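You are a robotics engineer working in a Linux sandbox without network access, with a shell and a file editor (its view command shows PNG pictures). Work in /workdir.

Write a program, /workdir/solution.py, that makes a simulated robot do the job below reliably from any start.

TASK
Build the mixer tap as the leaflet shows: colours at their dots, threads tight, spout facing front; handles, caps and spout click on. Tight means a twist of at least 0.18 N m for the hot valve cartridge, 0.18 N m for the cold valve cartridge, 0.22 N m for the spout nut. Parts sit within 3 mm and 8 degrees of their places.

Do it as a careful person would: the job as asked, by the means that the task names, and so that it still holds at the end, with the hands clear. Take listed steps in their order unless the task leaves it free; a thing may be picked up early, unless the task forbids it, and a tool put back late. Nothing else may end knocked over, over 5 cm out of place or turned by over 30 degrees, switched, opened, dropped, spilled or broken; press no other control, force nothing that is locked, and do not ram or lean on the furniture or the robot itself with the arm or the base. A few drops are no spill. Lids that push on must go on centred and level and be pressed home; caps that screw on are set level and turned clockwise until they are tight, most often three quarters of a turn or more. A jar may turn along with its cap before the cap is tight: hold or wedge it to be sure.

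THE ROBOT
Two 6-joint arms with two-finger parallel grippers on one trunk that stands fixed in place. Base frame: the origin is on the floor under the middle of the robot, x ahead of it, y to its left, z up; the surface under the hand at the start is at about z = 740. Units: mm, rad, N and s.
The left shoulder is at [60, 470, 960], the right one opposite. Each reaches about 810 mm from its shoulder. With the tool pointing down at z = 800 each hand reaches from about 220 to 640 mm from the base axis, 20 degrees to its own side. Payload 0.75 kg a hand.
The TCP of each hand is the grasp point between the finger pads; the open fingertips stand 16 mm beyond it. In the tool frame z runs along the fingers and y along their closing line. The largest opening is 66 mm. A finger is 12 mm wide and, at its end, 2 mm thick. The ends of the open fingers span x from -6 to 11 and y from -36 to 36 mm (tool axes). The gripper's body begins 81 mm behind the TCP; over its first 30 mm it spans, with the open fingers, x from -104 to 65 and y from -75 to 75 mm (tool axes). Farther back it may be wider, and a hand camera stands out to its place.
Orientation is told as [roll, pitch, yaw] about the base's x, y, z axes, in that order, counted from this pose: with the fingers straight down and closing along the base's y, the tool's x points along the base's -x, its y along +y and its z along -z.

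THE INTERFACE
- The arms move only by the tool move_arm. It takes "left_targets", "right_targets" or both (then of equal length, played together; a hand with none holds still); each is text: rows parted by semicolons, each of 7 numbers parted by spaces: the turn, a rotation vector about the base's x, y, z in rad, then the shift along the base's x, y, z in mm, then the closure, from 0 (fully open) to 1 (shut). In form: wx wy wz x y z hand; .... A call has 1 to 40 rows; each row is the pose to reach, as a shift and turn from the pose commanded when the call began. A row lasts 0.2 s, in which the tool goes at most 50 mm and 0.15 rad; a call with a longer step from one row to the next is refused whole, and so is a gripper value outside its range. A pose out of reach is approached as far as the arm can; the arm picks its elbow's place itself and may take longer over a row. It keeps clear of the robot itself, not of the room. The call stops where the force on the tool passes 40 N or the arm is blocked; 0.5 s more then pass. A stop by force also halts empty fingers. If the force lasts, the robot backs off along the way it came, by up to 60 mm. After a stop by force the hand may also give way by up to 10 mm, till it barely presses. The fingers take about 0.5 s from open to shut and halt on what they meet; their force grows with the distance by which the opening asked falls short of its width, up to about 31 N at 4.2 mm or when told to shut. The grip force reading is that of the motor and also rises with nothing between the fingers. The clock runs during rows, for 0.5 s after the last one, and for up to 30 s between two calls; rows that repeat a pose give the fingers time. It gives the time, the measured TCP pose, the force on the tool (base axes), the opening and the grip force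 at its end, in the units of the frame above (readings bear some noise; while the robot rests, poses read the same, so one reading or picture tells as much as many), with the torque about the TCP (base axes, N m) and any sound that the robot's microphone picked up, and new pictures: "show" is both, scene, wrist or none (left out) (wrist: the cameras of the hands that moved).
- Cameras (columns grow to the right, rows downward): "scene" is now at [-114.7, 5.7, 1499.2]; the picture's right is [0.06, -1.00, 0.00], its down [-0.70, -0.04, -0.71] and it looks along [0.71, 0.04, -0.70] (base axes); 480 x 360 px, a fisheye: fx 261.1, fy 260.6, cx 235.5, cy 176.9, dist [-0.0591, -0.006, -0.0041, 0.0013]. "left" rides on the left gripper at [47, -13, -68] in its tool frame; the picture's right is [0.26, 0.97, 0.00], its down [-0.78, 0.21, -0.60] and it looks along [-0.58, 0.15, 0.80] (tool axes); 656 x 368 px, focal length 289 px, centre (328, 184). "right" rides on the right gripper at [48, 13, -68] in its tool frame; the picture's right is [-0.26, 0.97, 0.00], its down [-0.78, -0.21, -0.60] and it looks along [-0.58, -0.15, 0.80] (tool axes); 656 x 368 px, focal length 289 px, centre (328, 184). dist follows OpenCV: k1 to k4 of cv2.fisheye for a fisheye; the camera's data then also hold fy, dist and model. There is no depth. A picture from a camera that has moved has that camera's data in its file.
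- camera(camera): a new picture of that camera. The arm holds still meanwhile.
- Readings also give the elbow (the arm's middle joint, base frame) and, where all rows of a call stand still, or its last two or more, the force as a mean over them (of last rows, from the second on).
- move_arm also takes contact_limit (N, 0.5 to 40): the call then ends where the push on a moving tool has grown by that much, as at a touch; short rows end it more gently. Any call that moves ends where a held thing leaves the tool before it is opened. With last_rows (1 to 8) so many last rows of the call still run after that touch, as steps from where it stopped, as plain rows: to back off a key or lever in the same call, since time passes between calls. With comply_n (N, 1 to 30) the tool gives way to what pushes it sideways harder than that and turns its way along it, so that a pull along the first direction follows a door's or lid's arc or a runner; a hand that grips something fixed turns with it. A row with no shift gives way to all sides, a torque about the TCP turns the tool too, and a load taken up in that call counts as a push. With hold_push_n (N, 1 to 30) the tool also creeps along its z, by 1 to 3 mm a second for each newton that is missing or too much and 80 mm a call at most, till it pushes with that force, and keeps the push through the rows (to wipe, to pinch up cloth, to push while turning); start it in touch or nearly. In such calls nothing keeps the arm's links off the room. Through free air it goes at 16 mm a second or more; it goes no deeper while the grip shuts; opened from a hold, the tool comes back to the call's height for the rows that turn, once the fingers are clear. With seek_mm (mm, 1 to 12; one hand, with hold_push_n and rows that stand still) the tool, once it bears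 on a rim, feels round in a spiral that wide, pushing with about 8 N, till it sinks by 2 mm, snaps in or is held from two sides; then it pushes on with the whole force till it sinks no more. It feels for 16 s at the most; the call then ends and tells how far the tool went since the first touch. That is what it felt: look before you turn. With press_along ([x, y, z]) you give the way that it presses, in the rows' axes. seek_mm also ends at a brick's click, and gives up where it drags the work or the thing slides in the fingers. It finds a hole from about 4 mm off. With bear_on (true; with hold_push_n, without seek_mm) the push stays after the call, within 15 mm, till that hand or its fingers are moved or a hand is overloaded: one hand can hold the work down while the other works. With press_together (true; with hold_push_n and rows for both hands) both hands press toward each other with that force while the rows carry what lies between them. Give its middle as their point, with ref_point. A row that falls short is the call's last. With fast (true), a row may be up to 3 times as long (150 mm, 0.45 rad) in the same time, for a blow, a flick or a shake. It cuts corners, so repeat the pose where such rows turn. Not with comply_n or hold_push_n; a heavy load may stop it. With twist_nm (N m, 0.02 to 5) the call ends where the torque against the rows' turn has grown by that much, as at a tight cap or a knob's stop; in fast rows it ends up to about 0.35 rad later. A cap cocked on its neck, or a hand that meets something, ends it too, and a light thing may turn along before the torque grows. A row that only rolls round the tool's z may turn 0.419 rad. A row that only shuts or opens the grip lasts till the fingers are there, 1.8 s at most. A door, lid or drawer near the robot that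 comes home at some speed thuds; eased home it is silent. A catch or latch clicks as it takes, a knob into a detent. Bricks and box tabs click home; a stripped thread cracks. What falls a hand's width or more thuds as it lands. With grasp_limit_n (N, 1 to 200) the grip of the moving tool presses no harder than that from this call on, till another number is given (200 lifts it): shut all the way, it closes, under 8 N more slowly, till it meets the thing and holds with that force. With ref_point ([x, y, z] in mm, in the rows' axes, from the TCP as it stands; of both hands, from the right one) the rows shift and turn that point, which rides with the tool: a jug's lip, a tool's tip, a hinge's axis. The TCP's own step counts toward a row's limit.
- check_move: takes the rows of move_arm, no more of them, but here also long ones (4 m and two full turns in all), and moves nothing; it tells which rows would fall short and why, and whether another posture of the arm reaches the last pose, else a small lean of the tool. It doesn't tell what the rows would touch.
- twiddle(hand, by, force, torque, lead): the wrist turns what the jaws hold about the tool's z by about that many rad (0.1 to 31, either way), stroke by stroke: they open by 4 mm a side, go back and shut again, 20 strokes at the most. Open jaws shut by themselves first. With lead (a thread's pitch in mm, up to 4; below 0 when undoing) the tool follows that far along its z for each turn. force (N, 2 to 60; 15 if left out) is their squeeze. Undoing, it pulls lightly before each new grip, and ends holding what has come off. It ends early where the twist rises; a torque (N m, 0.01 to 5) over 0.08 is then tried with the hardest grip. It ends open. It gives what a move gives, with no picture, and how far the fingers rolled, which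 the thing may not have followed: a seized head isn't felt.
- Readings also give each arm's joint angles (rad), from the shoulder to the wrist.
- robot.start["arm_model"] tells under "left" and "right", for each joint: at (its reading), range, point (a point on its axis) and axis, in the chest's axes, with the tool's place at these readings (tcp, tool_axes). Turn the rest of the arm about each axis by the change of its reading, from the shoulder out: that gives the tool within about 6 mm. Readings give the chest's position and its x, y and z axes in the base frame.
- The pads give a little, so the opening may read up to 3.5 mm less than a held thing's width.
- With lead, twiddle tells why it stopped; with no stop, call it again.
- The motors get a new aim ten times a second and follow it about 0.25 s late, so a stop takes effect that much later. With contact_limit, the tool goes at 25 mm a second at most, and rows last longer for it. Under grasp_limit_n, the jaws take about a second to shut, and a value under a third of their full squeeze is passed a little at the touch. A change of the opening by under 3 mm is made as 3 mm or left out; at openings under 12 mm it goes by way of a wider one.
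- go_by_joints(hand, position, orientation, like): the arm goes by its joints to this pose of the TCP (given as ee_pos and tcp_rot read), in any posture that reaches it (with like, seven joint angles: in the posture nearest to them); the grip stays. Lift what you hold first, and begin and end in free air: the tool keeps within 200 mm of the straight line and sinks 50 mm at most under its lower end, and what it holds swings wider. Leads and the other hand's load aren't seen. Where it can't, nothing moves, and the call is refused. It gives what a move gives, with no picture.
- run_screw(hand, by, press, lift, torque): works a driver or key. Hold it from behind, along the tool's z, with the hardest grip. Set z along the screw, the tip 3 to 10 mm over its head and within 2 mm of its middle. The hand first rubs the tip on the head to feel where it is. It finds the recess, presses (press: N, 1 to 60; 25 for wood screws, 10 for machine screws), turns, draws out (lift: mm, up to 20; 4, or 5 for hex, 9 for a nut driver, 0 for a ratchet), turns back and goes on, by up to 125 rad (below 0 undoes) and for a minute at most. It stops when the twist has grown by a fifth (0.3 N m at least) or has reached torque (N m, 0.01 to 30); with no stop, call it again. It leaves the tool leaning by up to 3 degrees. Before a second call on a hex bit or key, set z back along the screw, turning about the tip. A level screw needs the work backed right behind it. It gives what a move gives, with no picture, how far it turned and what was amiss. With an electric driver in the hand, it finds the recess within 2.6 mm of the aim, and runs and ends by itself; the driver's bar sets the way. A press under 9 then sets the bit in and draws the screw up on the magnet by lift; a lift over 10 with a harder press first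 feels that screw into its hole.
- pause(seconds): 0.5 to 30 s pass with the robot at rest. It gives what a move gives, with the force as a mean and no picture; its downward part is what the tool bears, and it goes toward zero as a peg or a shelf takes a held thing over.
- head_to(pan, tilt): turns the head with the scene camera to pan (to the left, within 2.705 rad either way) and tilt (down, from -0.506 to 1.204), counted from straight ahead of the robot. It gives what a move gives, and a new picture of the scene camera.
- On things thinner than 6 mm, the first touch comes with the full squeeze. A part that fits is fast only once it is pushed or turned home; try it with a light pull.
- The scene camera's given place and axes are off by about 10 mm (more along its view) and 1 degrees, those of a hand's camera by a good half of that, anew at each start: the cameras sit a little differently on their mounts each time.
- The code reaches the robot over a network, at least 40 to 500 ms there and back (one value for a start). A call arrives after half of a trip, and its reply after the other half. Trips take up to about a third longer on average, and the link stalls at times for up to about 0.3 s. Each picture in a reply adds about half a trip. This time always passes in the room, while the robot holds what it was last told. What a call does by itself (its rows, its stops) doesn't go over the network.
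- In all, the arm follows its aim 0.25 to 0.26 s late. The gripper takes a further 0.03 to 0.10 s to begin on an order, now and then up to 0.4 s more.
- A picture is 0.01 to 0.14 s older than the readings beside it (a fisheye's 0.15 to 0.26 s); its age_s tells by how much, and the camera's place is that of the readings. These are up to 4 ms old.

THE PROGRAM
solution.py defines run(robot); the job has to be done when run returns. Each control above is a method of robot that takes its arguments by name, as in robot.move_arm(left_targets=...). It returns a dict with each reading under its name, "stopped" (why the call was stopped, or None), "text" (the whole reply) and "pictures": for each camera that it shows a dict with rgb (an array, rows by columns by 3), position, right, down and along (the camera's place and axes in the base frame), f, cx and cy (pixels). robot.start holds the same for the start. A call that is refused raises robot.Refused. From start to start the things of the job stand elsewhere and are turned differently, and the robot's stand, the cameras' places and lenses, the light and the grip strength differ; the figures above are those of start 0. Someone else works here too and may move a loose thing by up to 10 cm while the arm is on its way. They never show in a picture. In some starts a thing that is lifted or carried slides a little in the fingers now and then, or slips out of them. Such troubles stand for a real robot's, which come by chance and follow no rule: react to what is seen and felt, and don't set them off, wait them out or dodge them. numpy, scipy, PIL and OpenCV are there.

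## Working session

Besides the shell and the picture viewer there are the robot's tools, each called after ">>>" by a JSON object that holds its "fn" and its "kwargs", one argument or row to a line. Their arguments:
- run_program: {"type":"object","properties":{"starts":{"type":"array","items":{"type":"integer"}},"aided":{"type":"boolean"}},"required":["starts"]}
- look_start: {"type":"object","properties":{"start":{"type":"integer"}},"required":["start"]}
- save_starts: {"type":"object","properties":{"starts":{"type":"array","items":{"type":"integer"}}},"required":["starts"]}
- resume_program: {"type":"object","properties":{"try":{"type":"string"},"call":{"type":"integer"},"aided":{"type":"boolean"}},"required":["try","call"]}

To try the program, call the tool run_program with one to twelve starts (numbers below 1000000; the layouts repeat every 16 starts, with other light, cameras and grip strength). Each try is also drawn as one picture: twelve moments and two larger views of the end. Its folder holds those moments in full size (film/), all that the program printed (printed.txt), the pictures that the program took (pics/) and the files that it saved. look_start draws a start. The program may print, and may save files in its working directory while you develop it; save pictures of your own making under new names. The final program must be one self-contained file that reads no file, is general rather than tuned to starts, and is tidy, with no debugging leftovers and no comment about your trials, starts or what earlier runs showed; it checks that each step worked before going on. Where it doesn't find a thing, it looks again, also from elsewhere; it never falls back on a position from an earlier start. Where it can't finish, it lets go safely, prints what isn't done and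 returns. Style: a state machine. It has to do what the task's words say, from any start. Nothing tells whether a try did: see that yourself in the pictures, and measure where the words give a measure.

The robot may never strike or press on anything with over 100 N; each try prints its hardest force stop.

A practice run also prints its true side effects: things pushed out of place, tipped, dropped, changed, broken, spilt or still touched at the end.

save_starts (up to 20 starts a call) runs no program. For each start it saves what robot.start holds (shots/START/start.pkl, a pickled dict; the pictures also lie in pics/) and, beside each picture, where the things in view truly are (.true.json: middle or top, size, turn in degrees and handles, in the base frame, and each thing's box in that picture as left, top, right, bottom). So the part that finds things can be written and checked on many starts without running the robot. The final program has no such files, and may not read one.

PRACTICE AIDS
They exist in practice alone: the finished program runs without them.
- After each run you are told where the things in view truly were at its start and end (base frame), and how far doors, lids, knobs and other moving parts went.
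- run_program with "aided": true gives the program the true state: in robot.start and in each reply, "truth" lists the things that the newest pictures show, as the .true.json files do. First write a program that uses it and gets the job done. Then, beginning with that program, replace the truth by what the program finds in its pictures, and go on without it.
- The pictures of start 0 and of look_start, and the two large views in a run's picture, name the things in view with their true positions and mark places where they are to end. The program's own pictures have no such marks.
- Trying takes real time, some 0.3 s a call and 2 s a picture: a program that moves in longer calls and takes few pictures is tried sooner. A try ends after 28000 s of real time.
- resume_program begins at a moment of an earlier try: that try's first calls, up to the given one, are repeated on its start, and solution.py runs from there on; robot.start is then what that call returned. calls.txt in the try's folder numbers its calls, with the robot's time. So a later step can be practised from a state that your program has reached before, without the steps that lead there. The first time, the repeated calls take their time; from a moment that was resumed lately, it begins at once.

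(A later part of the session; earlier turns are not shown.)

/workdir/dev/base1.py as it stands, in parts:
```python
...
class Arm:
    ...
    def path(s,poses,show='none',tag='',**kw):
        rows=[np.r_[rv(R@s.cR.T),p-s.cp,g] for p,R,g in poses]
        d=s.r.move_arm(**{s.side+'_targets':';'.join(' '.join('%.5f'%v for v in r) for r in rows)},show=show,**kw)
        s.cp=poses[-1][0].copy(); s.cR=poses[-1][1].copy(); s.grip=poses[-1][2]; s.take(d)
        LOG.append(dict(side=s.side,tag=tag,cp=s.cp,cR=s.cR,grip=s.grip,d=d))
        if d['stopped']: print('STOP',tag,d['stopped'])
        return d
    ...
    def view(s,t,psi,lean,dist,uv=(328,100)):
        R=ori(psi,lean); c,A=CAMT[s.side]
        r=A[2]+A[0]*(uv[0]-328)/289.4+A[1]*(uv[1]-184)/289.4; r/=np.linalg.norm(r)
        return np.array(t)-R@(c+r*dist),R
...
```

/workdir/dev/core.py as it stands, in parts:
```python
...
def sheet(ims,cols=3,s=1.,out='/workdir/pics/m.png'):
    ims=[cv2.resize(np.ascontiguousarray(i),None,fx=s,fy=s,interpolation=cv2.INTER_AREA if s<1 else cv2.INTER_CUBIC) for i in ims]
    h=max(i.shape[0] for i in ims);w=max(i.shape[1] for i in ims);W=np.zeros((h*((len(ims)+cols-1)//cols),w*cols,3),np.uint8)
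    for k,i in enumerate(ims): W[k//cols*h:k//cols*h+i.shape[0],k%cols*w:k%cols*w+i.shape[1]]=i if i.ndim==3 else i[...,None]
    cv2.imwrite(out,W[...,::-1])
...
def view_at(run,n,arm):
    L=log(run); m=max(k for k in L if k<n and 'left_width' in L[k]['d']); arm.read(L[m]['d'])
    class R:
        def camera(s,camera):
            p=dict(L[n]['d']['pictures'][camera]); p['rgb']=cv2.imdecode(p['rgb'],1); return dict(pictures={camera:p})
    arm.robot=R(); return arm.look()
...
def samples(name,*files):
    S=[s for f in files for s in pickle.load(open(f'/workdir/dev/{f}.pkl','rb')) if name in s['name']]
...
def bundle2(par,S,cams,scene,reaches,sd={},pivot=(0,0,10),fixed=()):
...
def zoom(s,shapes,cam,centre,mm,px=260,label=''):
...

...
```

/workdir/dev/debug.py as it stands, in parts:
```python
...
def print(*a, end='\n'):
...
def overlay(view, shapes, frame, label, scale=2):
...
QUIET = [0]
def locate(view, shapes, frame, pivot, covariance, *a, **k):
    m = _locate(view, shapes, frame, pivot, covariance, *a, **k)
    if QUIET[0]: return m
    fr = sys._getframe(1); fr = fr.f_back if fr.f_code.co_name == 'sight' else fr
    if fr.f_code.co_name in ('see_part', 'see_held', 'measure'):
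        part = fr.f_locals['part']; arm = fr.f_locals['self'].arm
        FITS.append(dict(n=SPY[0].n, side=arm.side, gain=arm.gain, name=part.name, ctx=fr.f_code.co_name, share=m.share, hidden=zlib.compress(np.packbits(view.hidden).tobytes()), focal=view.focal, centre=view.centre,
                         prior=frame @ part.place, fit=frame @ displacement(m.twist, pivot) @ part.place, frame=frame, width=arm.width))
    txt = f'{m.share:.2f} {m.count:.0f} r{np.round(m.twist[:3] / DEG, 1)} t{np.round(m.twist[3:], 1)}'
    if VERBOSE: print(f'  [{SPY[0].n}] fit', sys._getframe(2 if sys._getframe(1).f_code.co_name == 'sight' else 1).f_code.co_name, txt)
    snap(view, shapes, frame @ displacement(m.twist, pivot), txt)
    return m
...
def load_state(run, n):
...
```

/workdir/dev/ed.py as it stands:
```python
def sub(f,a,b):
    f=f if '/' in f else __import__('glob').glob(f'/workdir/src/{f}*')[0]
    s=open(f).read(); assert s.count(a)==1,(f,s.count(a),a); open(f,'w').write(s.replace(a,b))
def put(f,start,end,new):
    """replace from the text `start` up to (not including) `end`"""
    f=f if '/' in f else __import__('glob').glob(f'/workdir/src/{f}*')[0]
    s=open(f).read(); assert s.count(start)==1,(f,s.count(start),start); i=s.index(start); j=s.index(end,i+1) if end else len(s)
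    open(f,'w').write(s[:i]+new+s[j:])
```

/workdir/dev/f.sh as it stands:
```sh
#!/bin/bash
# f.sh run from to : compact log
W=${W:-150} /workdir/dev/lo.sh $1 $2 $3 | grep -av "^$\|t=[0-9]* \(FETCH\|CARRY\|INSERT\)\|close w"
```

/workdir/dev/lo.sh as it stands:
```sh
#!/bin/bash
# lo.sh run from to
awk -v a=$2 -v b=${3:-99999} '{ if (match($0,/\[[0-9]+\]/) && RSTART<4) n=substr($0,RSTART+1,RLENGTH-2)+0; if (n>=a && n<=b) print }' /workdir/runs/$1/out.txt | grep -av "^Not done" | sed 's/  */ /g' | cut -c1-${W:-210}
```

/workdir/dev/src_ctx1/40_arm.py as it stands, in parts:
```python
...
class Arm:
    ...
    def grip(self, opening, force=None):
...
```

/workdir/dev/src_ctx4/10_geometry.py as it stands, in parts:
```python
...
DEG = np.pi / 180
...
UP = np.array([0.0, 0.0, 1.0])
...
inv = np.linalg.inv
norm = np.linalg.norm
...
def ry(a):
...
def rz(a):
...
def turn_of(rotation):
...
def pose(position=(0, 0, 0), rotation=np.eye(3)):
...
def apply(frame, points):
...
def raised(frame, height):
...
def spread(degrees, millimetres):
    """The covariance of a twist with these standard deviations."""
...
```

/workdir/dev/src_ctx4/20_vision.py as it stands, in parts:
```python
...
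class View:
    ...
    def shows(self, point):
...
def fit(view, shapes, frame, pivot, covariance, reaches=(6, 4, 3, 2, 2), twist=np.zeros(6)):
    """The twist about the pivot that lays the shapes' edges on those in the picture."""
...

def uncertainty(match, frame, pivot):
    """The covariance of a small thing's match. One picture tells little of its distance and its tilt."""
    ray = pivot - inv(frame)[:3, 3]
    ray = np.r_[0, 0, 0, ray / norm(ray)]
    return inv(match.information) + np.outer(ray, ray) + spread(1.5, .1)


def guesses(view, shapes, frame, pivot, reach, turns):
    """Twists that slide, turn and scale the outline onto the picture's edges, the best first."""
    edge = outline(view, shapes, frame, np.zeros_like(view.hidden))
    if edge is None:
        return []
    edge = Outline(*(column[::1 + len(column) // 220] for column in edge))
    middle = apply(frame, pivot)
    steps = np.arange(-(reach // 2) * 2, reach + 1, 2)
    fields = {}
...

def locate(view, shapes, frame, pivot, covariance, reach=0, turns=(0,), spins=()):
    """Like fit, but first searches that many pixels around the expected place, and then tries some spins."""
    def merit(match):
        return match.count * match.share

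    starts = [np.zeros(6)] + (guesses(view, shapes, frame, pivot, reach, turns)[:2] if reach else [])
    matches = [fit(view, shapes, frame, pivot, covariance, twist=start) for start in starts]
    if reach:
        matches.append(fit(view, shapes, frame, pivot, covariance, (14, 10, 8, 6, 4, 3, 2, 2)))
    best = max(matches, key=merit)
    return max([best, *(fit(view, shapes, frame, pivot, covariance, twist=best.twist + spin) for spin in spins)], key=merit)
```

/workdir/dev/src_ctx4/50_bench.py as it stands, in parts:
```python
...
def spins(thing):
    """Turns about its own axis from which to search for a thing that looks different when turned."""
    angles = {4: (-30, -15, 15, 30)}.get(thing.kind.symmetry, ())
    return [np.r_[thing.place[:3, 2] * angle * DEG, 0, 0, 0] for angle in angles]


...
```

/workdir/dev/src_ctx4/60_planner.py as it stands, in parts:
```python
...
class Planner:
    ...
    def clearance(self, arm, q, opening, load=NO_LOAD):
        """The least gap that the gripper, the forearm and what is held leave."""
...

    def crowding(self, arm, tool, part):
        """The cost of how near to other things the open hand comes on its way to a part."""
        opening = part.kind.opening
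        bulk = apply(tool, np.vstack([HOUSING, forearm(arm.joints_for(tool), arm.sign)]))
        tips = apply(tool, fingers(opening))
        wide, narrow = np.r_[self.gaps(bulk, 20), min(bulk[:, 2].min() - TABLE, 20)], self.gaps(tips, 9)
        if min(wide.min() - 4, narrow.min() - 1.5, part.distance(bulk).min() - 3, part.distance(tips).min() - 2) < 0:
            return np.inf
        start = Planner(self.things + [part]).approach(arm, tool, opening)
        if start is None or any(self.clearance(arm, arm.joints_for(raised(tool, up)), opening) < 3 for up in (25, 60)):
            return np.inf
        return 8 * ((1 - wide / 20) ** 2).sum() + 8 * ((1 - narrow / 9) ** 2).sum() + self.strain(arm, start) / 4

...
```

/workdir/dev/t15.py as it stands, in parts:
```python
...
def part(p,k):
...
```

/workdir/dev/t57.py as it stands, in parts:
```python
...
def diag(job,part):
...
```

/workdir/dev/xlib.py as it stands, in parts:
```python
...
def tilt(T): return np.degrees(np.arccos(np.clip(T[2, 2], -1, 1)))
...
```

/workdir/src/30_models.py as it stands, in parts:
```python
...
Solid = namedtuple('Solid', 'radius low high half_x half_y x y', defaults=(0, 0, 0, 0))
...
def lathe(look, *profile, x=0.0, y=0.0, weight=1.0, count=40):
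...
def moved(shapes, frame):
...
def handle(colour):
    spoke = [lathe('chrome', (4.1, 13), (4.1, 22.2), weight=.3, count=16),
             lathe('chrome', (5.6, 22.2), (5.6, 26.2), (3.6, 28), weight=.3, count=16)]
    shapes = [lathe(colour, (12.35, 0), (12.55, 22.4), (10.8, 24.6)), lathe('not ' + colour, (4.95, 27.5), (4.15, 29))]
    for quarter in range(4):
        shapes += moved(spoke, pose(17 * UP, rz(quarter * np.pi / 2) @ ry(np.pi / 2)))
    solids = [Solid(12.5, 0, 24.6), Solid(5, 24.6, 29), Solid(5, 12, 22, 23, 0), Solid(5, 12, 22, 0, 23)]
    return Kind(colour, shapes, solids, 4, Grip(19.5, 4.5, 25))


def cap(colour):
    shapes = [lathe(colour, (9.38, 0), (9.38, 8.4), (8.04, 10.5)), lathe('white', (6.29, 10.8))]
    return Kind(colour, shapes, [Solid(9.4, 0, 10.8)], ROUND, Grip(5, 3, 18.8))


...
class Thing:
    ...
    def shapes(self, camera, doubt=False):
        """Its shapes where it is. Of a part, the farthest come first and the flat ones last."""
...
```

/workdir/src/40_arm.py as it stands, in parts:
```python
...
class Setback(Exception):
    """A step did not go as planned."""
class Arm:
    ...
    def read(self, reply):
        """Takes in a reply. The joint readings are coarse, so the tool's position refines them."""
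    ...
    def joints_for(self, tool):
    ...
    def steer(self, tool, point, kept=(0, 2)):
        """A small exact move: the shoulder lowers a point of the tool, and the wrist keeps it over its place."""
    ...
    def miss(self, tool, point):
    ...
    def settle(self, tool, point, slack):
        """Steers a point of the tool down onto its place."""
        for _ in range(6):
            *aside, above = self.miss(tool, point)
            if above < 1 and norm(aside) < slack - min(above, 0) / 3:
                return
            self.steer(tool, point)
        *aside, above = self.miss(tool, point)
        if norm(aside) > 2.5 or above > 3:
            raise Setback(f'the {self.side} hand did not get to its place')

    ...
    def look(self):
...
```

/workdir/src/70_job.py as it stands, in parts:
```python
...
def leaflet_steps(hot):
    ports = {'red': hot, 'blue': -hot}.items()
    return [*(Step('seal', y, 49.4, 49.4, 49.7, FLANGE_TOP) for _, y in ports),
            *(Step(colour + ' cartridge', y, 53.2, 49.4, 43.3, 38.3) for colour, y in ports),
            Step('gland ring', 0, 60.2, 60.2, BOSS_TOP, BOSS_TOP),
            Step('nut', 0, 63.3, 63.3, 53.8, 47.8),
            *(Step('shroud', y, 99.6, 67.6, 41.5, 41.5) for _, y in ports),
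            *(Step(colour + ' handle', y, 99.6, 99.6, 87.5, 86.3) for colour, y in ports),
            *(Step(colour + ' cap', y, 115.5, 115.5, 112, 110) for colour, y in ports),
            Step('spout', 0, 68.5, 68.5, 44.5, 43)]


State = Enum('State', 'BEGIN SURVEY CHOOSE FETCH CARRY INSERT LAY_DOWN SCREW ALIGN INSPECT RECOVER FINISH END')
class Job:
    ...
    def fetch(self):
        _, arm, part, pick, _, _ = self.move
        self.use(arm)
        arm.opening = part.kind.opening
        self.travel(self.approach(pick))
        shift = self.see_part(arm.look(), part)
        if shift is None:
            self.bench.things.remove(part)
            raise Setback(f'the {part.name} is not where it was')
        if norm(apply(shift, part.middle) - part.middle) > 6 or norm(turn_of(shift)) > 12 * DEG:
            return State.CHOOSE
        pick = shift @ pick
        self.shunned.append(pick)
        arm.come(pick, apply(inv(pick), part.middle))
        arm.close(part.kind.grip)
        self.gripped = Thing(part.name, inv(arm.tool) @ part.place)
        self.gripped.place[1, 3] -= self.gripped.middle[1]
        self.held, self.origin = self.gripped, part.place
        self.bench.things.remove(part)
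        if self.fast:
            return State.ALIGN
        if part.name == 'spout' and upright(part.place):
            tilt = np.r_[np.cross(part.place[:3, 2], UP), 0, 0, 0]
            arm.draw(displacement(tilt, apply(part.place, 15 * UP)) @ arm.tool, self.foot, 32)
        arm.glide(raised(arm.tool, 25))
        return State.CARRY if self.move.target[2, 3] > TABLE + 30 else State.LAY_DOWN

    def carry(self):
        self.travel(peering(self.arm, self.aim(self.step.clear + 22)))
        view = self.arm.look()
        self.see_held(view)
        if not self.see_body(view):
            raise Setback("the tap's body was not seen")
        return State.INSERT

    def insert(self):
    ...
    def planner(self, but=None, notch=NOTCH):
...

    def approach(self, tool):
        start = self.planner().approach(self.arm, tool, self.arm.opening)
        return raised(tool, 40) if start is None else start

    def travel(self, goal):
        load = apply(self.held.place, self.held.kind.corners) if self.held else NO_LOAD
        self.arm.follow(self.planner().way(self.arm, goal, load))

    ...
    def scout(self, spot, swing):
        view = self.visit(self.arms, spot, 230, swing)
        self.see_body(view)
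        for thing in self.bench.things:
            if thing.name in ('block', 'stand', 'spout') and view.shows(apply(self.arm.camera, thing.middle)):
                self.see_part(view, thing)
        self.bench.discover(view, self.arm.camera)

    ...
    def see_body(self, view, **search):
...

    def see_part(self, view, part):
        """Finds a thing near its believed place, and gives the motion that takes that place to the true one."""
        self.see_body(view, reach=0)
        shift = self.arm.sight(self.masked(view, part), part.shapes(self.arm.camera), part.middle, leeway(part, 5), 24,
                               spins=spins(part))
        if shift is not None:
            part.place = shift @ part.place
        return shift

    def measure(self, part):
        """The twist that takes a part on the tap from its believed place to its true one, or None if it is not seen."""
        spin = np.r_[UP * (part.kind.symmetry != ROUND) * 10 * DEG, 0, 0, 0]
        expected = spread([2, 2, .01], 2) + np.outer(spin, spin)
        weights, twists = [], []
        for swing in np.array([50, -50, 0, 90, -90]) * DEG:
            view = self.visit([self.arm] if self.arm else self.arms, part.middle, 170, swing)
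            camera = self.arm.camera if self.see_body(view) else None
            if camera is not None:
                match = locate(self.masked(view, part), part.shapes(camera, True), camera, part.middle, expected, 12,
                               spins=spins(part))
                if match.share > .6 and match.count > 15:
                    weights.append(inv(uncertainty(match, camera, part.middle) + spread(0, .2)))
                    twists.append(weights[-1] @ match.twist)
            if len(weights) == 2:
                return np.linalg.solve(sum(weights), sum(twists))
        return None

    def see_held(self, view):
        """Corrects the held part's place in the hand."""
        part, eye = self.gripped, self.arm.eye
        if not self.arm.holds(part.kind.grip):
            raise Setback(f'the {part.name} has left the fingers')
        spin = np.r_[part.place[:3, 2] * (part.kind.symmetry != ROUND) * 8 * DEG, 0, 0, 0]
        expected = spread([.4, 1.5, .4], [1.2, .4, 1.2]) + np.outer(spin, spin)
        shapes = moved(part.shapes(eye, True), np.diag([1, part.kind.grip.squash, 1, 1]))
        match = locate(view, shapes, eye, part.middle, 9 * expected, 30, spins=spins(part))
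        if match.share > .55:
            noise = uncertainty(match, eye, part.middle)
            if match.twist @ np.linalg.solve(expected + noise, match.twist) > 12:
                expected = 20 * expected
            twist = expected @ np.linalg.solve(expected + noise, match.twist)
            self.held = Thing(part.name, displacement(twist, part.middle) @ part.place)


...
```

View /workdir/pics/m.png

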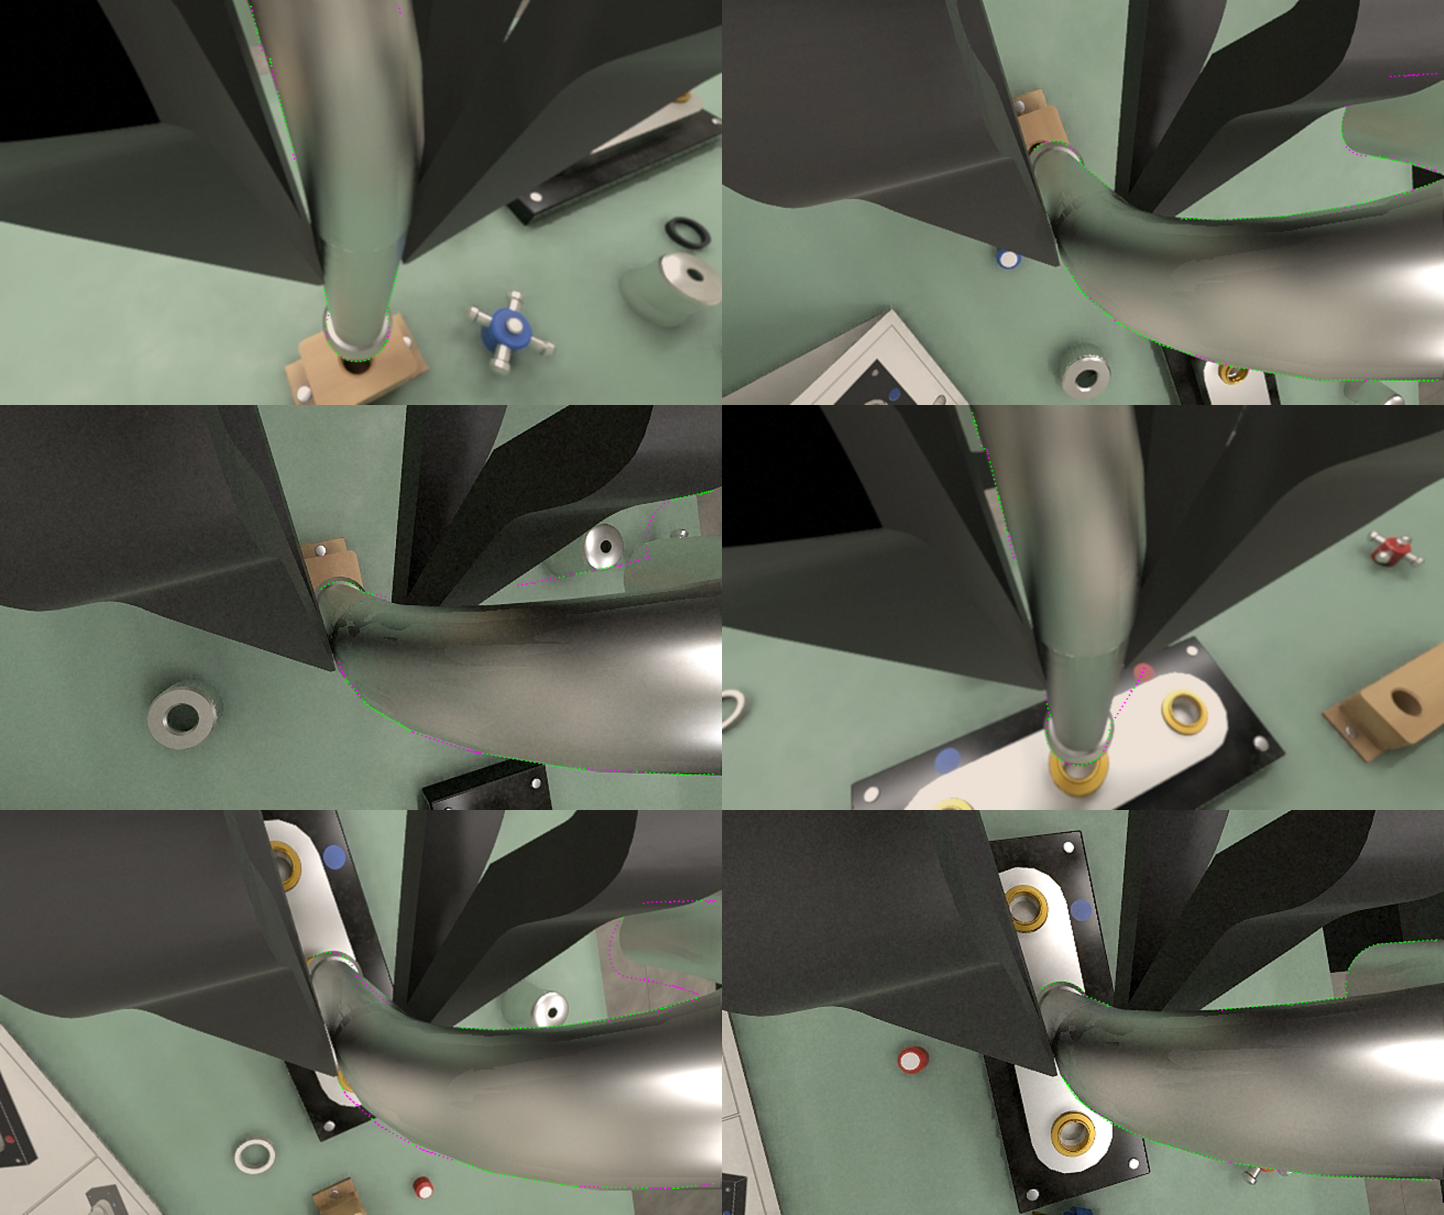

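```bash
cd /workdir && grep -an "FETCH: the left" runs/039_start3/out.txt; dev/f.sh 039_start3 100 135 | cut -c1-130; python3 dev/tr.py 039_start3 104 120
```

```text
108:FETCH: the left hand did not get to its place
 [102] settle foot [-0.1 0.5 51.8] tilt 0.2
 [104] sink foot [ 0.7 -0.5 50.1] tilt 0.4
[106] t=242 INSPECT seal
 [108] fit see_body 0.98 293 r[ 0.2 0.1 -0. ] t[-0.4 0.5 -0.5]
 [108] fit measure 1.00 39 r[-0.1 -0.2 0. ] t[ 0.5 -0.3 -0.5]
 [110] fit see_body 1.00 231 r[ 0.2 0.1 -0.1] t[-0.2 -0.1 0.3]
 [110] fit measure 1.00 40 r[ 0.3 -0.2 -0. ] t[ 0.3 -0.3 -0.6]
 measured seal (array([ 0.2, -0.1, -0. ]), array([ 0.2, -0.2, -0.4]))
 truth [('valve seal', [490.0, -26.0, 790.0], 0, 4.0), ('valve seal', [490.0, 126.0, 790.0], 0, 33.0)]
[110] t=251 CHOOSE red cartridge
 plan left 5.1 at [590. 405. 753.] pick h-97 l-19 put h-10 l70 to [479. 141. 783.] cpu 6.0
 [112] fit see_body 0.00 0 r[0. 0. 0.] t[0. 0. 0.]
 [112] fit see_part 0.89 85 r[ 0.1 -0. 0.8] t[-2.4 0.5 -0.2]
FETCH: the left hand did not get to its place
[120] t=272 RECOVER red cartridge
[122] t=276 SURVEY red cartridge
[124] t=285 CHOOSE red cartridge
 plan left 7.8 at [587. 405. 753.] pick h-96 l11 put h-120 l10 to [372. 100. 753.] cpu 10.1
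 [126] fit see_body 0.57 16 r[-0. -0. 0.] t[ 0.4 -0.2 0.3]
 [126] fit see_part 0.80 74 r[ 0. -0. -0.] t[ 7.8 -1.2 0.5]
[126] t=304 CHOOSE red cartridge
 plan left 4.9 at [595. 404. 753.] pick h-96 l-19 put h-10 l70 to [479. 141. 783.] cpu 7.4
 [128] fit see_body 0.00 0 r[0. 0. 0.] t[0. 0. 0.]
 [128] fit see_part 0.85 80 r[ 0.7 -0.1 0.2] t[-0.2 0.6 -0.2]
 [134] come miss [0.6 0.2 0.5] a0.5
104 [ 0.4 -0.5 49.8] tilt [-0.3  0.2] dq [  1  40   5  -4 -46   6] F [-3  3  1] w 14.2 238.7 
105 [ 0.3 -0.2 48.7] tilt [-0.1 -0. ] dq [ 0  3 -4  0  5  0] F [-6  7  1] w 39.2 239.9 
106 [-15.2  12.4  89.3] tilt [ 0.1 -0.3] dq [   7 -137  120   -1   25    5] F [ 7 -8 -2] w 39.2 241.7 
107 [-30.8  11.2 113.3] tilt [-47.  16.] dq [  98   -4  -72 -264  201 3723] F [0 0 0] w 66.0 248.1 
109 [ -3.9  21.7 120. ] tilt [-9.1 43.1] dq [ -213   147  -358   604   298 -1500] F [-6  7 -1] w 66.0 251.4 
111 [105.9 401.3  55.1] tilt [ 1.3 11.1] dq [-470  -34  279 -532  126 -640] F [1 0 1] w 36.0 261.4 
113 [106.1 415.6  19.4] tilt [ 1. 11.] dq [-24  43  44 -13 -88  21] F [1 0 2] w 36.0 263.0 
114 [108.8 416.2  14.1] tilt [ 0.4 11.2] dq [ -2   9   0  -3 -21   5] F [-2  1  8] w 36.0 264.4 
115 [110.5 415.3  10.9] tilt [ 0.3 11.4] dq [ 0  8 -6  2 -8 -5] F [ 2  2 11] w 35.5 265.8 
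116 [110.6 415.3  10.5] tilt [ 0.2 11.3] dq [ 0  1  1 -2 -2  1] F [ 3  1 14] w 35.0 267.0 
117 [110.5 415.4  10.5] tilt [ 0.2 11.3] dq [ 0  0 -1  0  1  2] F [ 4  0 16] w 34.8 268.1 
118 [111.  415.3   9.7] tilt [ 0.2 11.2] dq [ 1  3 -4 -2  0  0] F [ 3  0 19] w 34.8 269.3 
119 [111.3 415.7   8.9] tilt [ 0.2 11. ] dq [ 1  3 -3 -5  1  0] F [ 6 -2 20] w 34.5 270.5 
120 [111.4 416.1   8.7] tilt [ 0.2 10.7] dq [ 1  2 -3 -4  3  4] F [ 5 -2 21] w 34.5 271.5 
```

```bash
cd /workdir && cat > dev/t64.py <<'E'
exec(open('/workdir/dev/core.py').read())
run='039_start3'; ims=[]
for sn,n in (110,112),(126,128):
    job,st=load_state(run,sn); arm=job.arms[0]; job.arm=arm; v=view_at(run,n,arm); cam=arm.camera
    sh=[s for t in job.bench.things if t.name in('block','red cartridge','red cap') for s in t.shapes(cam)]
    ims.append(overlay(v,sh,cam,str(n))); print([(t.name,t.place[:3,3].round(1)) for t in job.bench.things if t.name in('block','red cartridge','body')])
sheet(ims,2,.6)
E
python3 dev/t64.py; dev/f.sh 039_start3 20 45 | cut -c1-150
```

```text
[('body', array([478.7,  65.3, 740. ])), ('block', array([540.6, 335.7, 740. ])), ('red cartridge', array([592.4, 427.4, 752.7]))]
[('body', array([478.7,  65.3, 740. ])), ('block', array([540.6, 335.7, 740. ])), ('red cartridge', array([597.4, 426.7, 752.9]))]
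 [20] fit see_body 0.98 378 r[0.1 0.1 0.1] t[-1.1 -0.1 -1.3]
 [22] fit see_body 0.00 0 r[0. 0. 0.] t[0. 0. 0.]
 [22] fit see_body 0.00 0 r[0. 0. 0.] t[0. 0. 0.]
 [22] fit see_part 0.95 40 r[-0.1 -0. -1.2] t[ 4.6 -4.6 -0. ]
 [22] fit see_body 0.00 0 r[0. 0. 0.] t[0. 0. 0.]
 [22] fit see_part 0.38 35 r[ 0.7 0.4 -5.3] t[ 4.2 -5.3 0.2]
 [22] found [] 0.8
[22] t=45 SURVEY seal
 [26] fit see_body 0.00 0 r[0. 0. 0.] t[0. 0. 0.]
 [26] found [('red cartridge', [590.0, 405.0, 753.0]), ('red cap', [620.0, 237.0, 745.0])] 1.4
 [28] fit see_body 1.00 50 r[-0. -0. 0.1] t[2.5 0.2 0.2]
 [28] fit see_body 1.00 50 r[-0. 0. 0.] t[ 0.2 -0.1 -0.1]
 [28] fit see_part 0.69 62 r[ 0. -0. -0.2] t[2.1 2.3 0.2]
 [28] found [('nut', [356.0, 165.0, 753.0]), ('gland ring', [409.0, 303.0, 744.0]), ('seal', [382.0, 56.0, 744.0])] 0.4
 [30] fit see_body 0.91 222 r[0.1 0.1 0.1] t[ 1.1 0.3 -1.4]
 [30] fit see_body 0.91 222 r[-0. -0. 0.] t[ 0.3 -0.2 -0.2]
 [30] fit see_part 0.51 43 r[ 0. -0. -0.5] t[-0.4 0.8 0.1]
 [30] found [('seal', [277.0, 202.0, 744.0])] 0.2
 [32] fit see_body 1.00 78 r[-0. -0.1 -0. ] t[ 0.3 -0.1 0.2]
 [32] found [('red handle', [613.0, 167.0, 759.0]), ('blue cartridge', [573.0, 38.0, 753.0])] 1.1
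 [34] fit see_body 0.97 325 r[ 0. 0.2 -0. ] t[ 0.4 0. -1.7]
 [34] fit see_body 0.97 325 r[ 0. -0. 0.] t[ 0.1 0. -0.1]
 [34] fit see_part 0.80 35 r[-0. -0. -0.1] t[-3.5 -4.4 0. ]
 [34] found [('shroud', [300.0, 21.0, 766.0])] 0.2
 [37] fit see_body 1.00 123 r[ 0.2 0.1 -0.2] t[1.5 1.4 2.1]
 [37] fit see_body 1.00 123 r[ 0. 0. -0.] t[ 0. -0.1 0.3]
 [37] fit see_part 0.79 69 r[-0. 0. 1.2] t[ 1.4 2.1 -0.1]
 [37] found [('blue cap', [515.0, -150.0, 745.0])] 0.4
 [39] fit see_body 0.95 78 r[ 0. 0. -0.1] t[ 0.5 -0.2 -0.1]
 [39] found [('shroud', [413.0, -166.0, 766.0])] 0.2
 [41] fit see_body 0.85 153 r[-0.1 0. -0.2] t[ 2. -1.1 -0.9]
 [41] fit see_body 0.86 153 r[ 0. 0. -0.] t[ 0.3 0.2 -0.2]
 [41] fit see_part 0.88 23 r[ 0. -0. -1.1] t[-0.3 -1.7 -0. ]
 [41] found [('blue handle', [272.0, -250.0, 759.0])] 0.5
[41] t=96 CHOOSE seal
 plan left 9.9 at [573. 38. 753.] pick h-179 l-22 put h-72 l-23 to [253. 122. 753.] cpu 46.2
 [45] fit see_body 0.62 109 r[-0.1 -0.1 0. ] t[ 0.3 2.2 -0.4]
 [45] fit see_part 0.81 76 r[ 0. -0.6 0.6] t[ 0.5 -1.8 0.2]
```

View /workdir/pics/m.png

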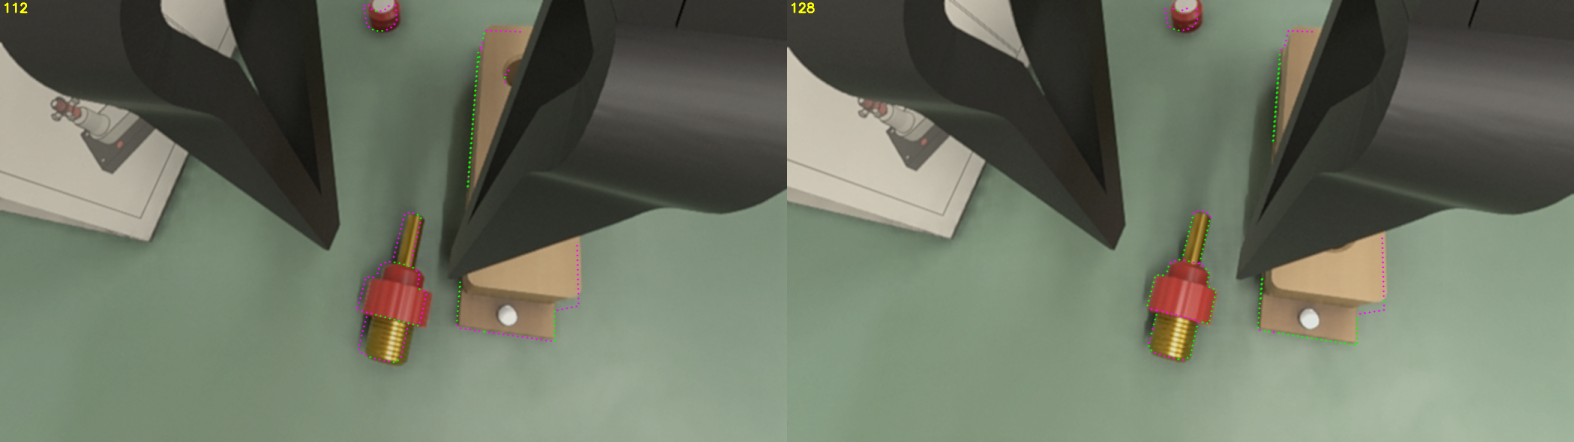

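```bash
cd /workdir && cat > dev/t65.py <<'E'
exec(open('/workdir/dev/core.py').read())
def order(X,cam,s):
    lens=inv(cam)[:3,3]
    return [x._replace(doubt=s['ctx']!='see_part') for x in sorted(X,key=lambda x:-norm(x.points.mean(0)-lens)*(np.ptp(x.points[:,2])>0))]
S=[s for s in samples('handle','sam39') if s['share']>.4]; print([round(s['share'],2) for s in S])
def scene(p,s,cam):
    c=s['name'].split()[0]
    spoke=[lathe('chrome',(p['r1'],13),(p['r1'],p['a']),weight=.3,count=16),lathe('chrome',(p['r2'],p['a']),(p['r2'],p['b']),(p['r3'],p['c']),weight=.3,count=16)]
    X=[lathe(c,(p['R0'],0),(p['R1'],p['z1']),(p['R2'],p['z2'])),lathe('not '+c,(p['P'],p['z3']),(p['P2'],p['z4']))]
    for q in range(4): X+=moved(spoke,pose(p['h']*UP,rz(q*np.pi/2)@ry(np.pi/2)))
    return order(X,cam,s)
P=dict(r1=4.1,a=22.2,r2=5.6,b=26.2,r3=3.6,c=28,R0=12.35,R1=12.55,z1=22.4,R2=10.8,z2=24.6,P=4.95,z3=27.5,P2=4.15,z4=29,h=17)
cams=[s['fit'] if s['ctx']=='see_part' else s['prior'] for s in S]
par,c2,tw=bundle2(P,S,cams,scene,[8,6,5,4,3,3,2,2,2,2],pivot=[0,0,20],sd={k:1.5 for k in P})
for s,t in zip(S,tw): print(s['ctx'][-4:],t[3:].round(1),end=' | ')
ims=[zoom(s,scene(par,s,c),c,[0,0,15],36,330) for s,c in zip(S,c2)][::2][:8]
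S=[s for s in samples('cap','sam39') if s['share']>.4]; print();print([round(s['share'],2) for s in S])
def scene(p,s,cam):
    c=s['name'].split()[0]
    return order([lathe(c,(p['R'],0),(p['R'],p['z1']),(p['R2'],p['z2'])),lathe('white',(p['W'],p['z3']))],cam,s)
P=dict(R=9.38,z1=8.4,R2=8.04,z2=10.5,W=6.29,z3=10.8)
cams=[s['fit'] if s['ctx']=='see_part' else s['prior'] for s in S]
par,c2,tw=bundle2(P,S,cams,scene,[6,5,4,3,3,2,2,2,2],pivot=[0,0,5],sd={k:1.5 for k in P})
for s,t in zip(S,tw): print(s['ctx'][-4:],t[3:].round(1),end=' | ')
sheet(ims+[zoom(s,scene(par,s,c),c,[0,0,5],18,330) for s,c in zip(S,c2)][:8],4)
E
python3 dev/t65.py
```

```text
[np.float64(0.7), np.float64(0.75), np.float64(0.83), np.float64(0.83), np.float64(0.93), np.float64(0.91), np.float64(0.89), np.float64(0.77), np.float64(0.8), np.float64(0.94), np.float64(0.95), np.float64(0.83), np.float64(0.83), np.float64(0.89), np.float64(0.91), np.float64(0.87), np.float64(0.81), np.float64(0.82), np.float64(0.84), np.float64(0.86), np.float64(0.91)]
r1=4.02(0.03) a=21.82(0.10) r2=5.61(0.04) b=25.64(0.10) r3=3.12(0.12) c=28.04(0.08) R0=12.26(0.06) R1=12.45(0.06) z1=21.74(0.15) R2=10.51(0.42) z2=23.75(0.39) P=4.88(0.03) z3=27.32(0.11) P2=3.62(0.39) z4=28.60(0.34) h=16.34(0.12)
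share [0.69 0.72 0.94 0.94 0.92 0.9  0.9  0.93 0.93 0.92 0.95 0.84 0.94 0.94 0.92 0.86 0.85 0.93 0.92 0.83 0.92]
part [-0.   0.   0.2] | part [-0.2  0.1  0.2] | held [ 0.9 -1.   0.4] | held [ 0.9 -1.   0.4] | sure [-0.1 -0.3 -0.3] | sure [ 0.2  0.2 -0.2] | part [-0.2 -0.2  0.1] | held [0.4 0.4 0.4] | held [0.4 0.3 0.4] | sure [ 0.  -0.3 -0.3] | sure [-0.2  0.1 -0.3] | part [ 0.3 -0.3  0.2] | held [ 0.3 -0.1  0.4] | held [ 0.2 -0.1  0.4] | sure [-0.2 -0.3 -0.2] | sure [-0.1  0.  -0.1] | part [-0.2  0.3  0.2] | held [0.1 0.1 0.6] | held [0.1 0.  0.6] | sure [0.3 0.3 0.1] | sure [-0.2  0.3 -0.4] | 
[np.float64(0.98), np.float64(0.96), np.float64(0.96), np.float64(0.84), np.float64(0.8), np.float64(0.91), np.float64(0.93), np.float64(0.86), np.float64(0.88), np.float64(0.76), np.float64(0.98), np.float64(0.93), np.float64(0.79), np.float64(0.73), np.float64(0.78), np.float64(0.98), np.float64(0.96), np.float64(0.85), np.float64(0.59), np.float64(0.73), np.float64(0.6)]
R=9.36(0.05) z1=8.86(0.17) R2=7.83(0.46) z2=10.82(0.49) W=6.31(0.03) z3=11.25(0.08)
share [0.98 0.96 0.96 0.84 0.82 0.86 0.95 1.   0.9  0.85 0.98 0.82 0.78 0.73 0.74 0.96 0.98 0.91 0.59 0.74 0.62]
part [-0.1  0.1 -0.1] | held [-0.1  0.2 -0.6] | held [-0.   0.2 -0.6] | sure [0.1 0.2 0.2] | sure [ 0.3 -0.   0.1] | part [-0.1 -0.2 -0.3] | held [-0.3 -0.3 -0.5] | held [-0.1 -0.2 -0.5] | sure [-0.  -0.4 -0.2] | sure [-0.3  0.  -0.2] | part [-0.2  0.  -0. ] | held [ 0.2  0.1 -0.5] | held [-0.5  0.4  0.5] | sure [-0.2 -0.3 -0.1] | sure [-0.1 -0.   0. ] | part [-0.1  0.2  0. ] | held [ 0.  -0.2 -0.7] | held [ 0.  -0.2 -0.7] | sure [0.3 0.3 0.3] | sure [-0.4  0.2 -0.2] | sure [-0.   0.   0.1] | 
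```

View /workdir/pics/m.png

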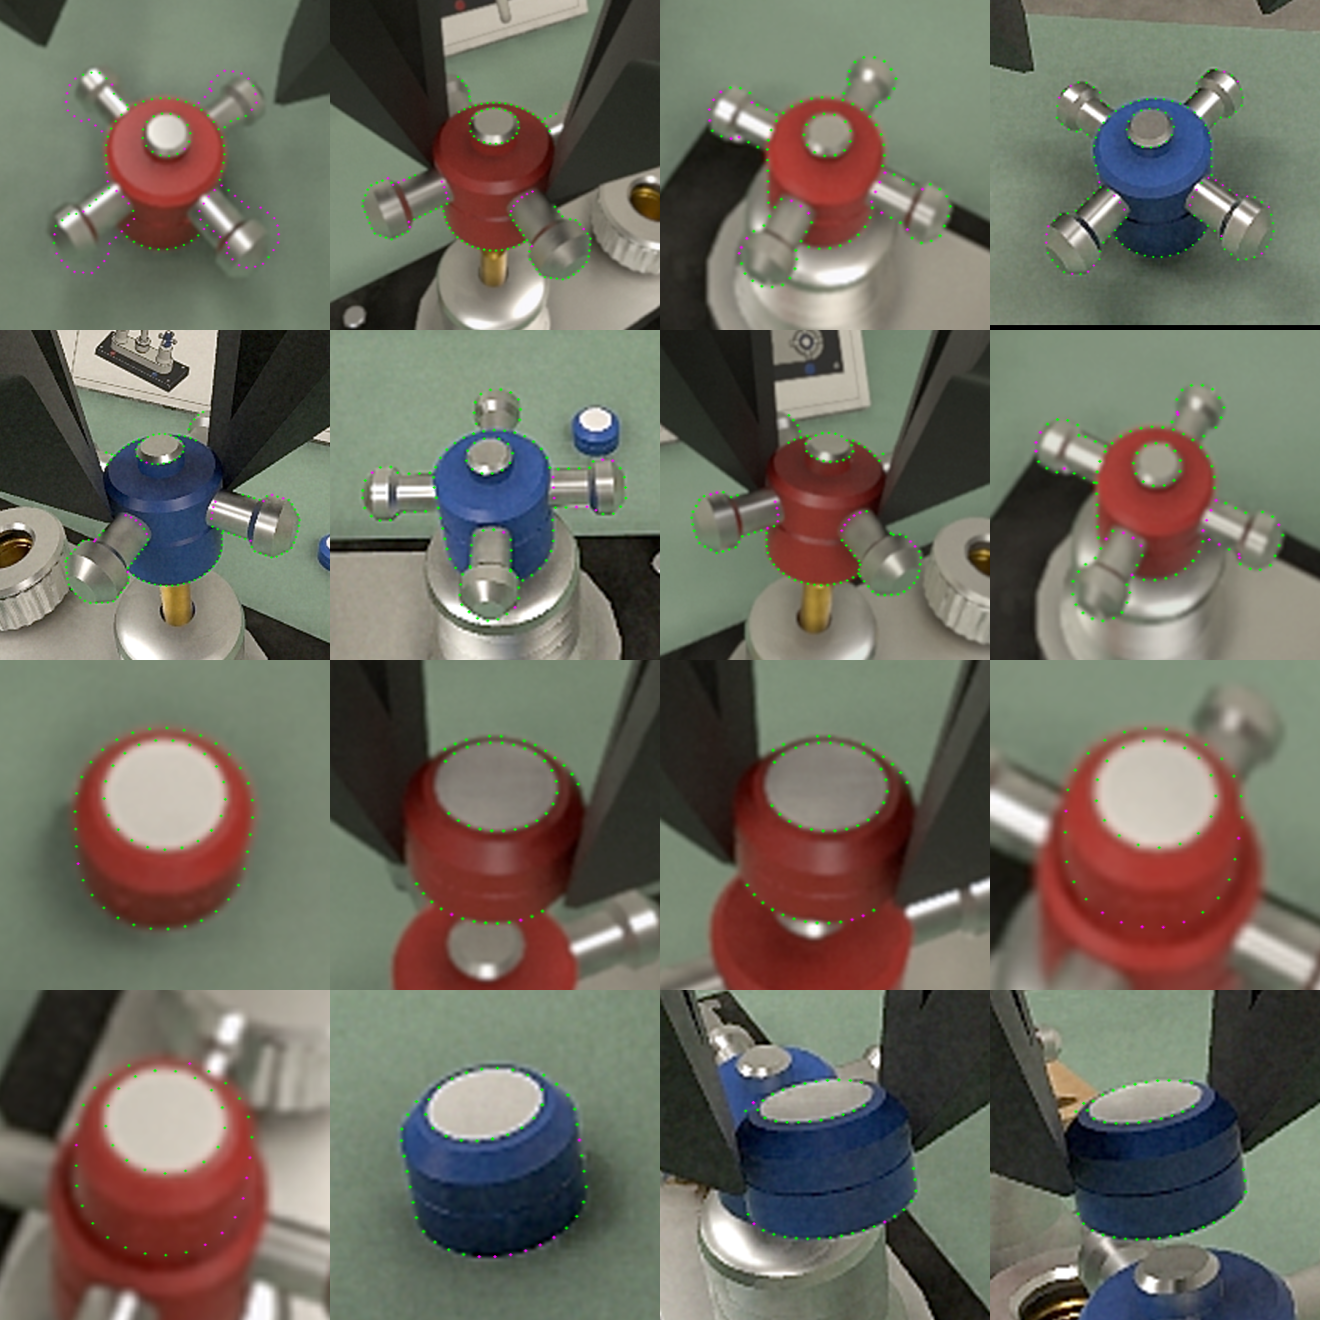

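```bash
cd /workdir && python3 - <<'E'
import sys; sys.path.insert(0,'dev')
from ed import *
put('30',"    spoke = [lathe('chrome', (4.1","    for quarter",'''    spoke = [lathe('chrome', (4, 13), (4, 21.8), weight=.3, count=16),
             lathe('chrome', (5.6, 21.8), (5.6, 25.7), (3.2, 28), weight=.3, count=16)]
    shapes = [lathe(colour, (12.3, 0), (12.45, 21.8), (10.5, 23.9)), lathe('not ' + colour, (4.9, 27.3), (3.7, 28.7))]
''')
sub('30',"pose(17 * UP, rz(quarter","pose(16.4 * UP, rz(quarter")
sub('30',"lathe(colour, (9.38, 0), (9.38, 8.4), (8.04, 10.5)), lathe('white', (6.29, 10.8))","lathe(colour, (9.36, 0), (9.36, 8.8), (7.9, 10.8)), lathe('white', (6.3, 11.2))")
sub('30',"[Solid(9.4, 0, 10.8)]","[Solid(9.4, 0, 11.2)]")
sub('70',"99.6, 99.6, 87.5, 86.3)","99.6, 99.6, 87.5, 86)")
put('20',"def uncertainty","def guesses",'''def uncertainty(match, frame, pivot, size):
    """The covariance of a thing's match. One picture tells little of its distance, or of a small thing's tilt."""
    ray = pivot - inv(frame)[:3, 3]
    ray = np.r_[0, 0, 0, ray / norm(ray)]
    return inv(match.information) + np.outer(ray, ray) + spread(min(1.5, 50 / size), .1)


''')
put('20',"def locate(",None,'''def locate(view, shapes, frame, pivot, covariance, reach=0, turns=(0,), spins=()):
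    """Like fit, but also starts from the best guesses within that many pixels, and from some spins."""
    def merit(match):
        return match.count * match.share * np.exp(-match.twist @ np.linalg.solve(covariance, match.twist) / 60)

    starts = [np.zeros(6)] + (guesses(view, shapes, frame, pivot, reach, turns)[:2] if reach else [])
    matches = [fit(view, shapes, frame, pivot, covariance, twist=start) for start in starts]
    if reach:
        matches += [fit(view, shapes, frame, pivot, covariance, (14, 10, 8, 6, 4, 3, 2, 2), spin)
                    for spin in [np.zeros(6), *spins]]
    best = max(matches, key=merit)
    return max([best, *(fit(view, shapes, frame, pivot, covariance, twist=best.twist + spin) for spin in spins)], key=merit)


''')
sub('50',"{4: (-30, -15, 15, 30)}","{4: (-33, -22, -11, 11, 22, 33)}")
sub('70',"uncertainty(match, camera, part.middle)","uncertainty(match, camera, part.middle, part.kind.extent)")
sub('70',"uncertainty(match, eye, part.middle)","uncertainty(match, eye, part.middle, part.kind.extent)")
put('70',"        expected = spread([.4, 1.5, .4]","        if match.share > .55",'''        tall = part.name == 'spout'
        expected = spread([.4, 3 if tall else 1.5, .4], [1.2, .4, 1.2]) + np.outer(spin, spin)
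        shapes = moved(part.shapes(eye, True), np.diag([1, part.kind.grip.squash, 1, 1]))
        swings = [np.array([0, angle * DEG, 0, 0, 0, 0]) for angle in (-12, -8, -5, -2.5, 2.5, 5, 8, 12) if tall]
        match = locate(view, shapes, eye, part.middle, 9 * expected, 30, spins=spins(part) + swings)
''')
put('40',"        for _ in range(6):\n            *aside","        *aside, above = self.miss(tool, point)\n        if norm(aside) > 2.5",'''        heights = [np.inf] * 2
        for _ in range(6):
            *aside, above = self.miss(tool, point)
            if above < 1 and norm(aside) < slack - min(above, 0) / 3 or 3 < above > heights[-2] - 2:
                break
            heights.append(above)
            self.steer(tool, point)
''')
put('60',"    def approach(self","    def crowding",'''    def approach(self, arm, tool, opening, room=4):
        """A pose on the way to another from which the camera sees what is before the fingers, if there is room."""
        for back, up in (38, 12), (25, 25), (12, 38), (60, 10):
            start = raised(tool @ pose(-back * UP), up)
            if all(self.clearance(arm, arm.joints_for(raised(start, height)), opening) > room for height in (0, 30, 60, 90)):
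                return start
        return None

''')
put('70',"        start = self.planner().approach(","\n    def travel",'''        starts = [self.planner().approach(self.arm, tool, self.arm.opening, room) for room in (14, 9, 4)]
        return next((start for start in starts if start is not None), raised(tool, 40))
''')
put('70',"        shift = self.see_part(arm.look(), part)\n","        self.shunned.append(pick)",'''        view, planned = arm.look(), self.planner(part).crowding(arm, pick, part)
        self.see_fixtures(view)
        shift = self.see_part(view, part)
        if shift is None:
            self.bench.things.remove(part)
            raise Setback(f'the {part.name} is not where it was')
        shifted = norm(shift[:3] @ pick[:, 3] - pick[:3, 3]) > 6 or norm(turn_of(shift)) > 12 * DEG
        pick = shift @ pick
        if shifted or self.planner(part).crowding(arm, pick, part) > planned + 2.5:
            return State.CHOOSE
''')
put('70',"        self.see_body(view)\n        for thing in self.bench.things:","        self.bench.discover",'''        self.see_fixtures(view)
''')
sub('70',"    def see_part(self, view, part):\n        \"\"\"Finds a thing near its believed place, and gives the motion that takes that place to the true one.\"\"\"\n        self.see_body(view, reach=0)\n",'''    def see_fixtures(self, view):
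        self.see_body(view)
        for thing in self.bench.things:
            if thing.name in ('block', 'stand', 'spout') and view.shows(apply(self.arm.camera, thing.middle)):
                self.see_part(view, thing)

    def see_part(self, view, part):
        """Finds a thing near its believed place, and gives the motion that takes that place to the true one."""
''')
E
grep -n "see_fixtures" -B3 -A12 src/70_job.py | sed -n 1,40p
```

```text
94-        arm.opening = part.kind.opening
95-        self.travel(self.approach(pick))
96-        view, planned = arm.look(), self.planner(part).crowding(arm, pick, part)
97:        self.see_fixtures(view)
98-        shift = self.see_part(view, part)
99-        if shift is None:
100-            self.bench.things.remove(part)
101-            raise Setback(f'the {part.name} is not where it was')
102-        shifted = norm(shift[:3] @ pick[:, 3] - pick[:3, 3]) > 6 or norm(turn_of(shift)) > 12 * DEG
103-        pick = shift @ pick
104-        if shifted or self.planner(part).crowding(arm, pick, part) > planned + 2.5:
105-            return State.CHOOSE
106-        self.shunned.append(pick)
107-        arm.come(pick, apply(inv(pick), part.middle))
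108-        arm.close(part.kind.grip)
109-        self.gripped = Thing(part.name, inv(arm.tool) @ part.place)
--
356-
357-    def scout(self, spot, swing):
358-        view = self.visit(self.arms, spot, 230, swing)
359:        self.see_fixtures(view)
360-        self.bench.discover(view, self.arm.camera)
361-
362-    def masked(self, view, but):
363-        """The view without the pixels in which other things, or what is held, may hide a thing."""
364-        view, camera = copy.copy(view), self.arm.camera
365-        others = [thing for thing in self.bench.things if thing is not but and
366-                  (but is self.bench.body or norm(apply(camera, thing.middle)) < norm(apply(camera, but.middle)))]
367-        shells = [shape for thing in others if thing is not self.bench.body for shape in thing.shells()]
368-        view.hidden = view.hidden | view.cover(shells, camera, 3)
369-        if self.held:
370-            view.hidden |= view.cover(self.held.shells(), self.arm.eye, 5)
371-        return view
--
374-        body = self.bench.body
375-        return self.arm.sight(self.masked(view, body), body.shapes(self.arm.camera), body.middle, **search) is not None
376-
377:    def see_fixtures(self, view):
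378-        self.see_body(view)
379-        for thing in self.bench.things:
```

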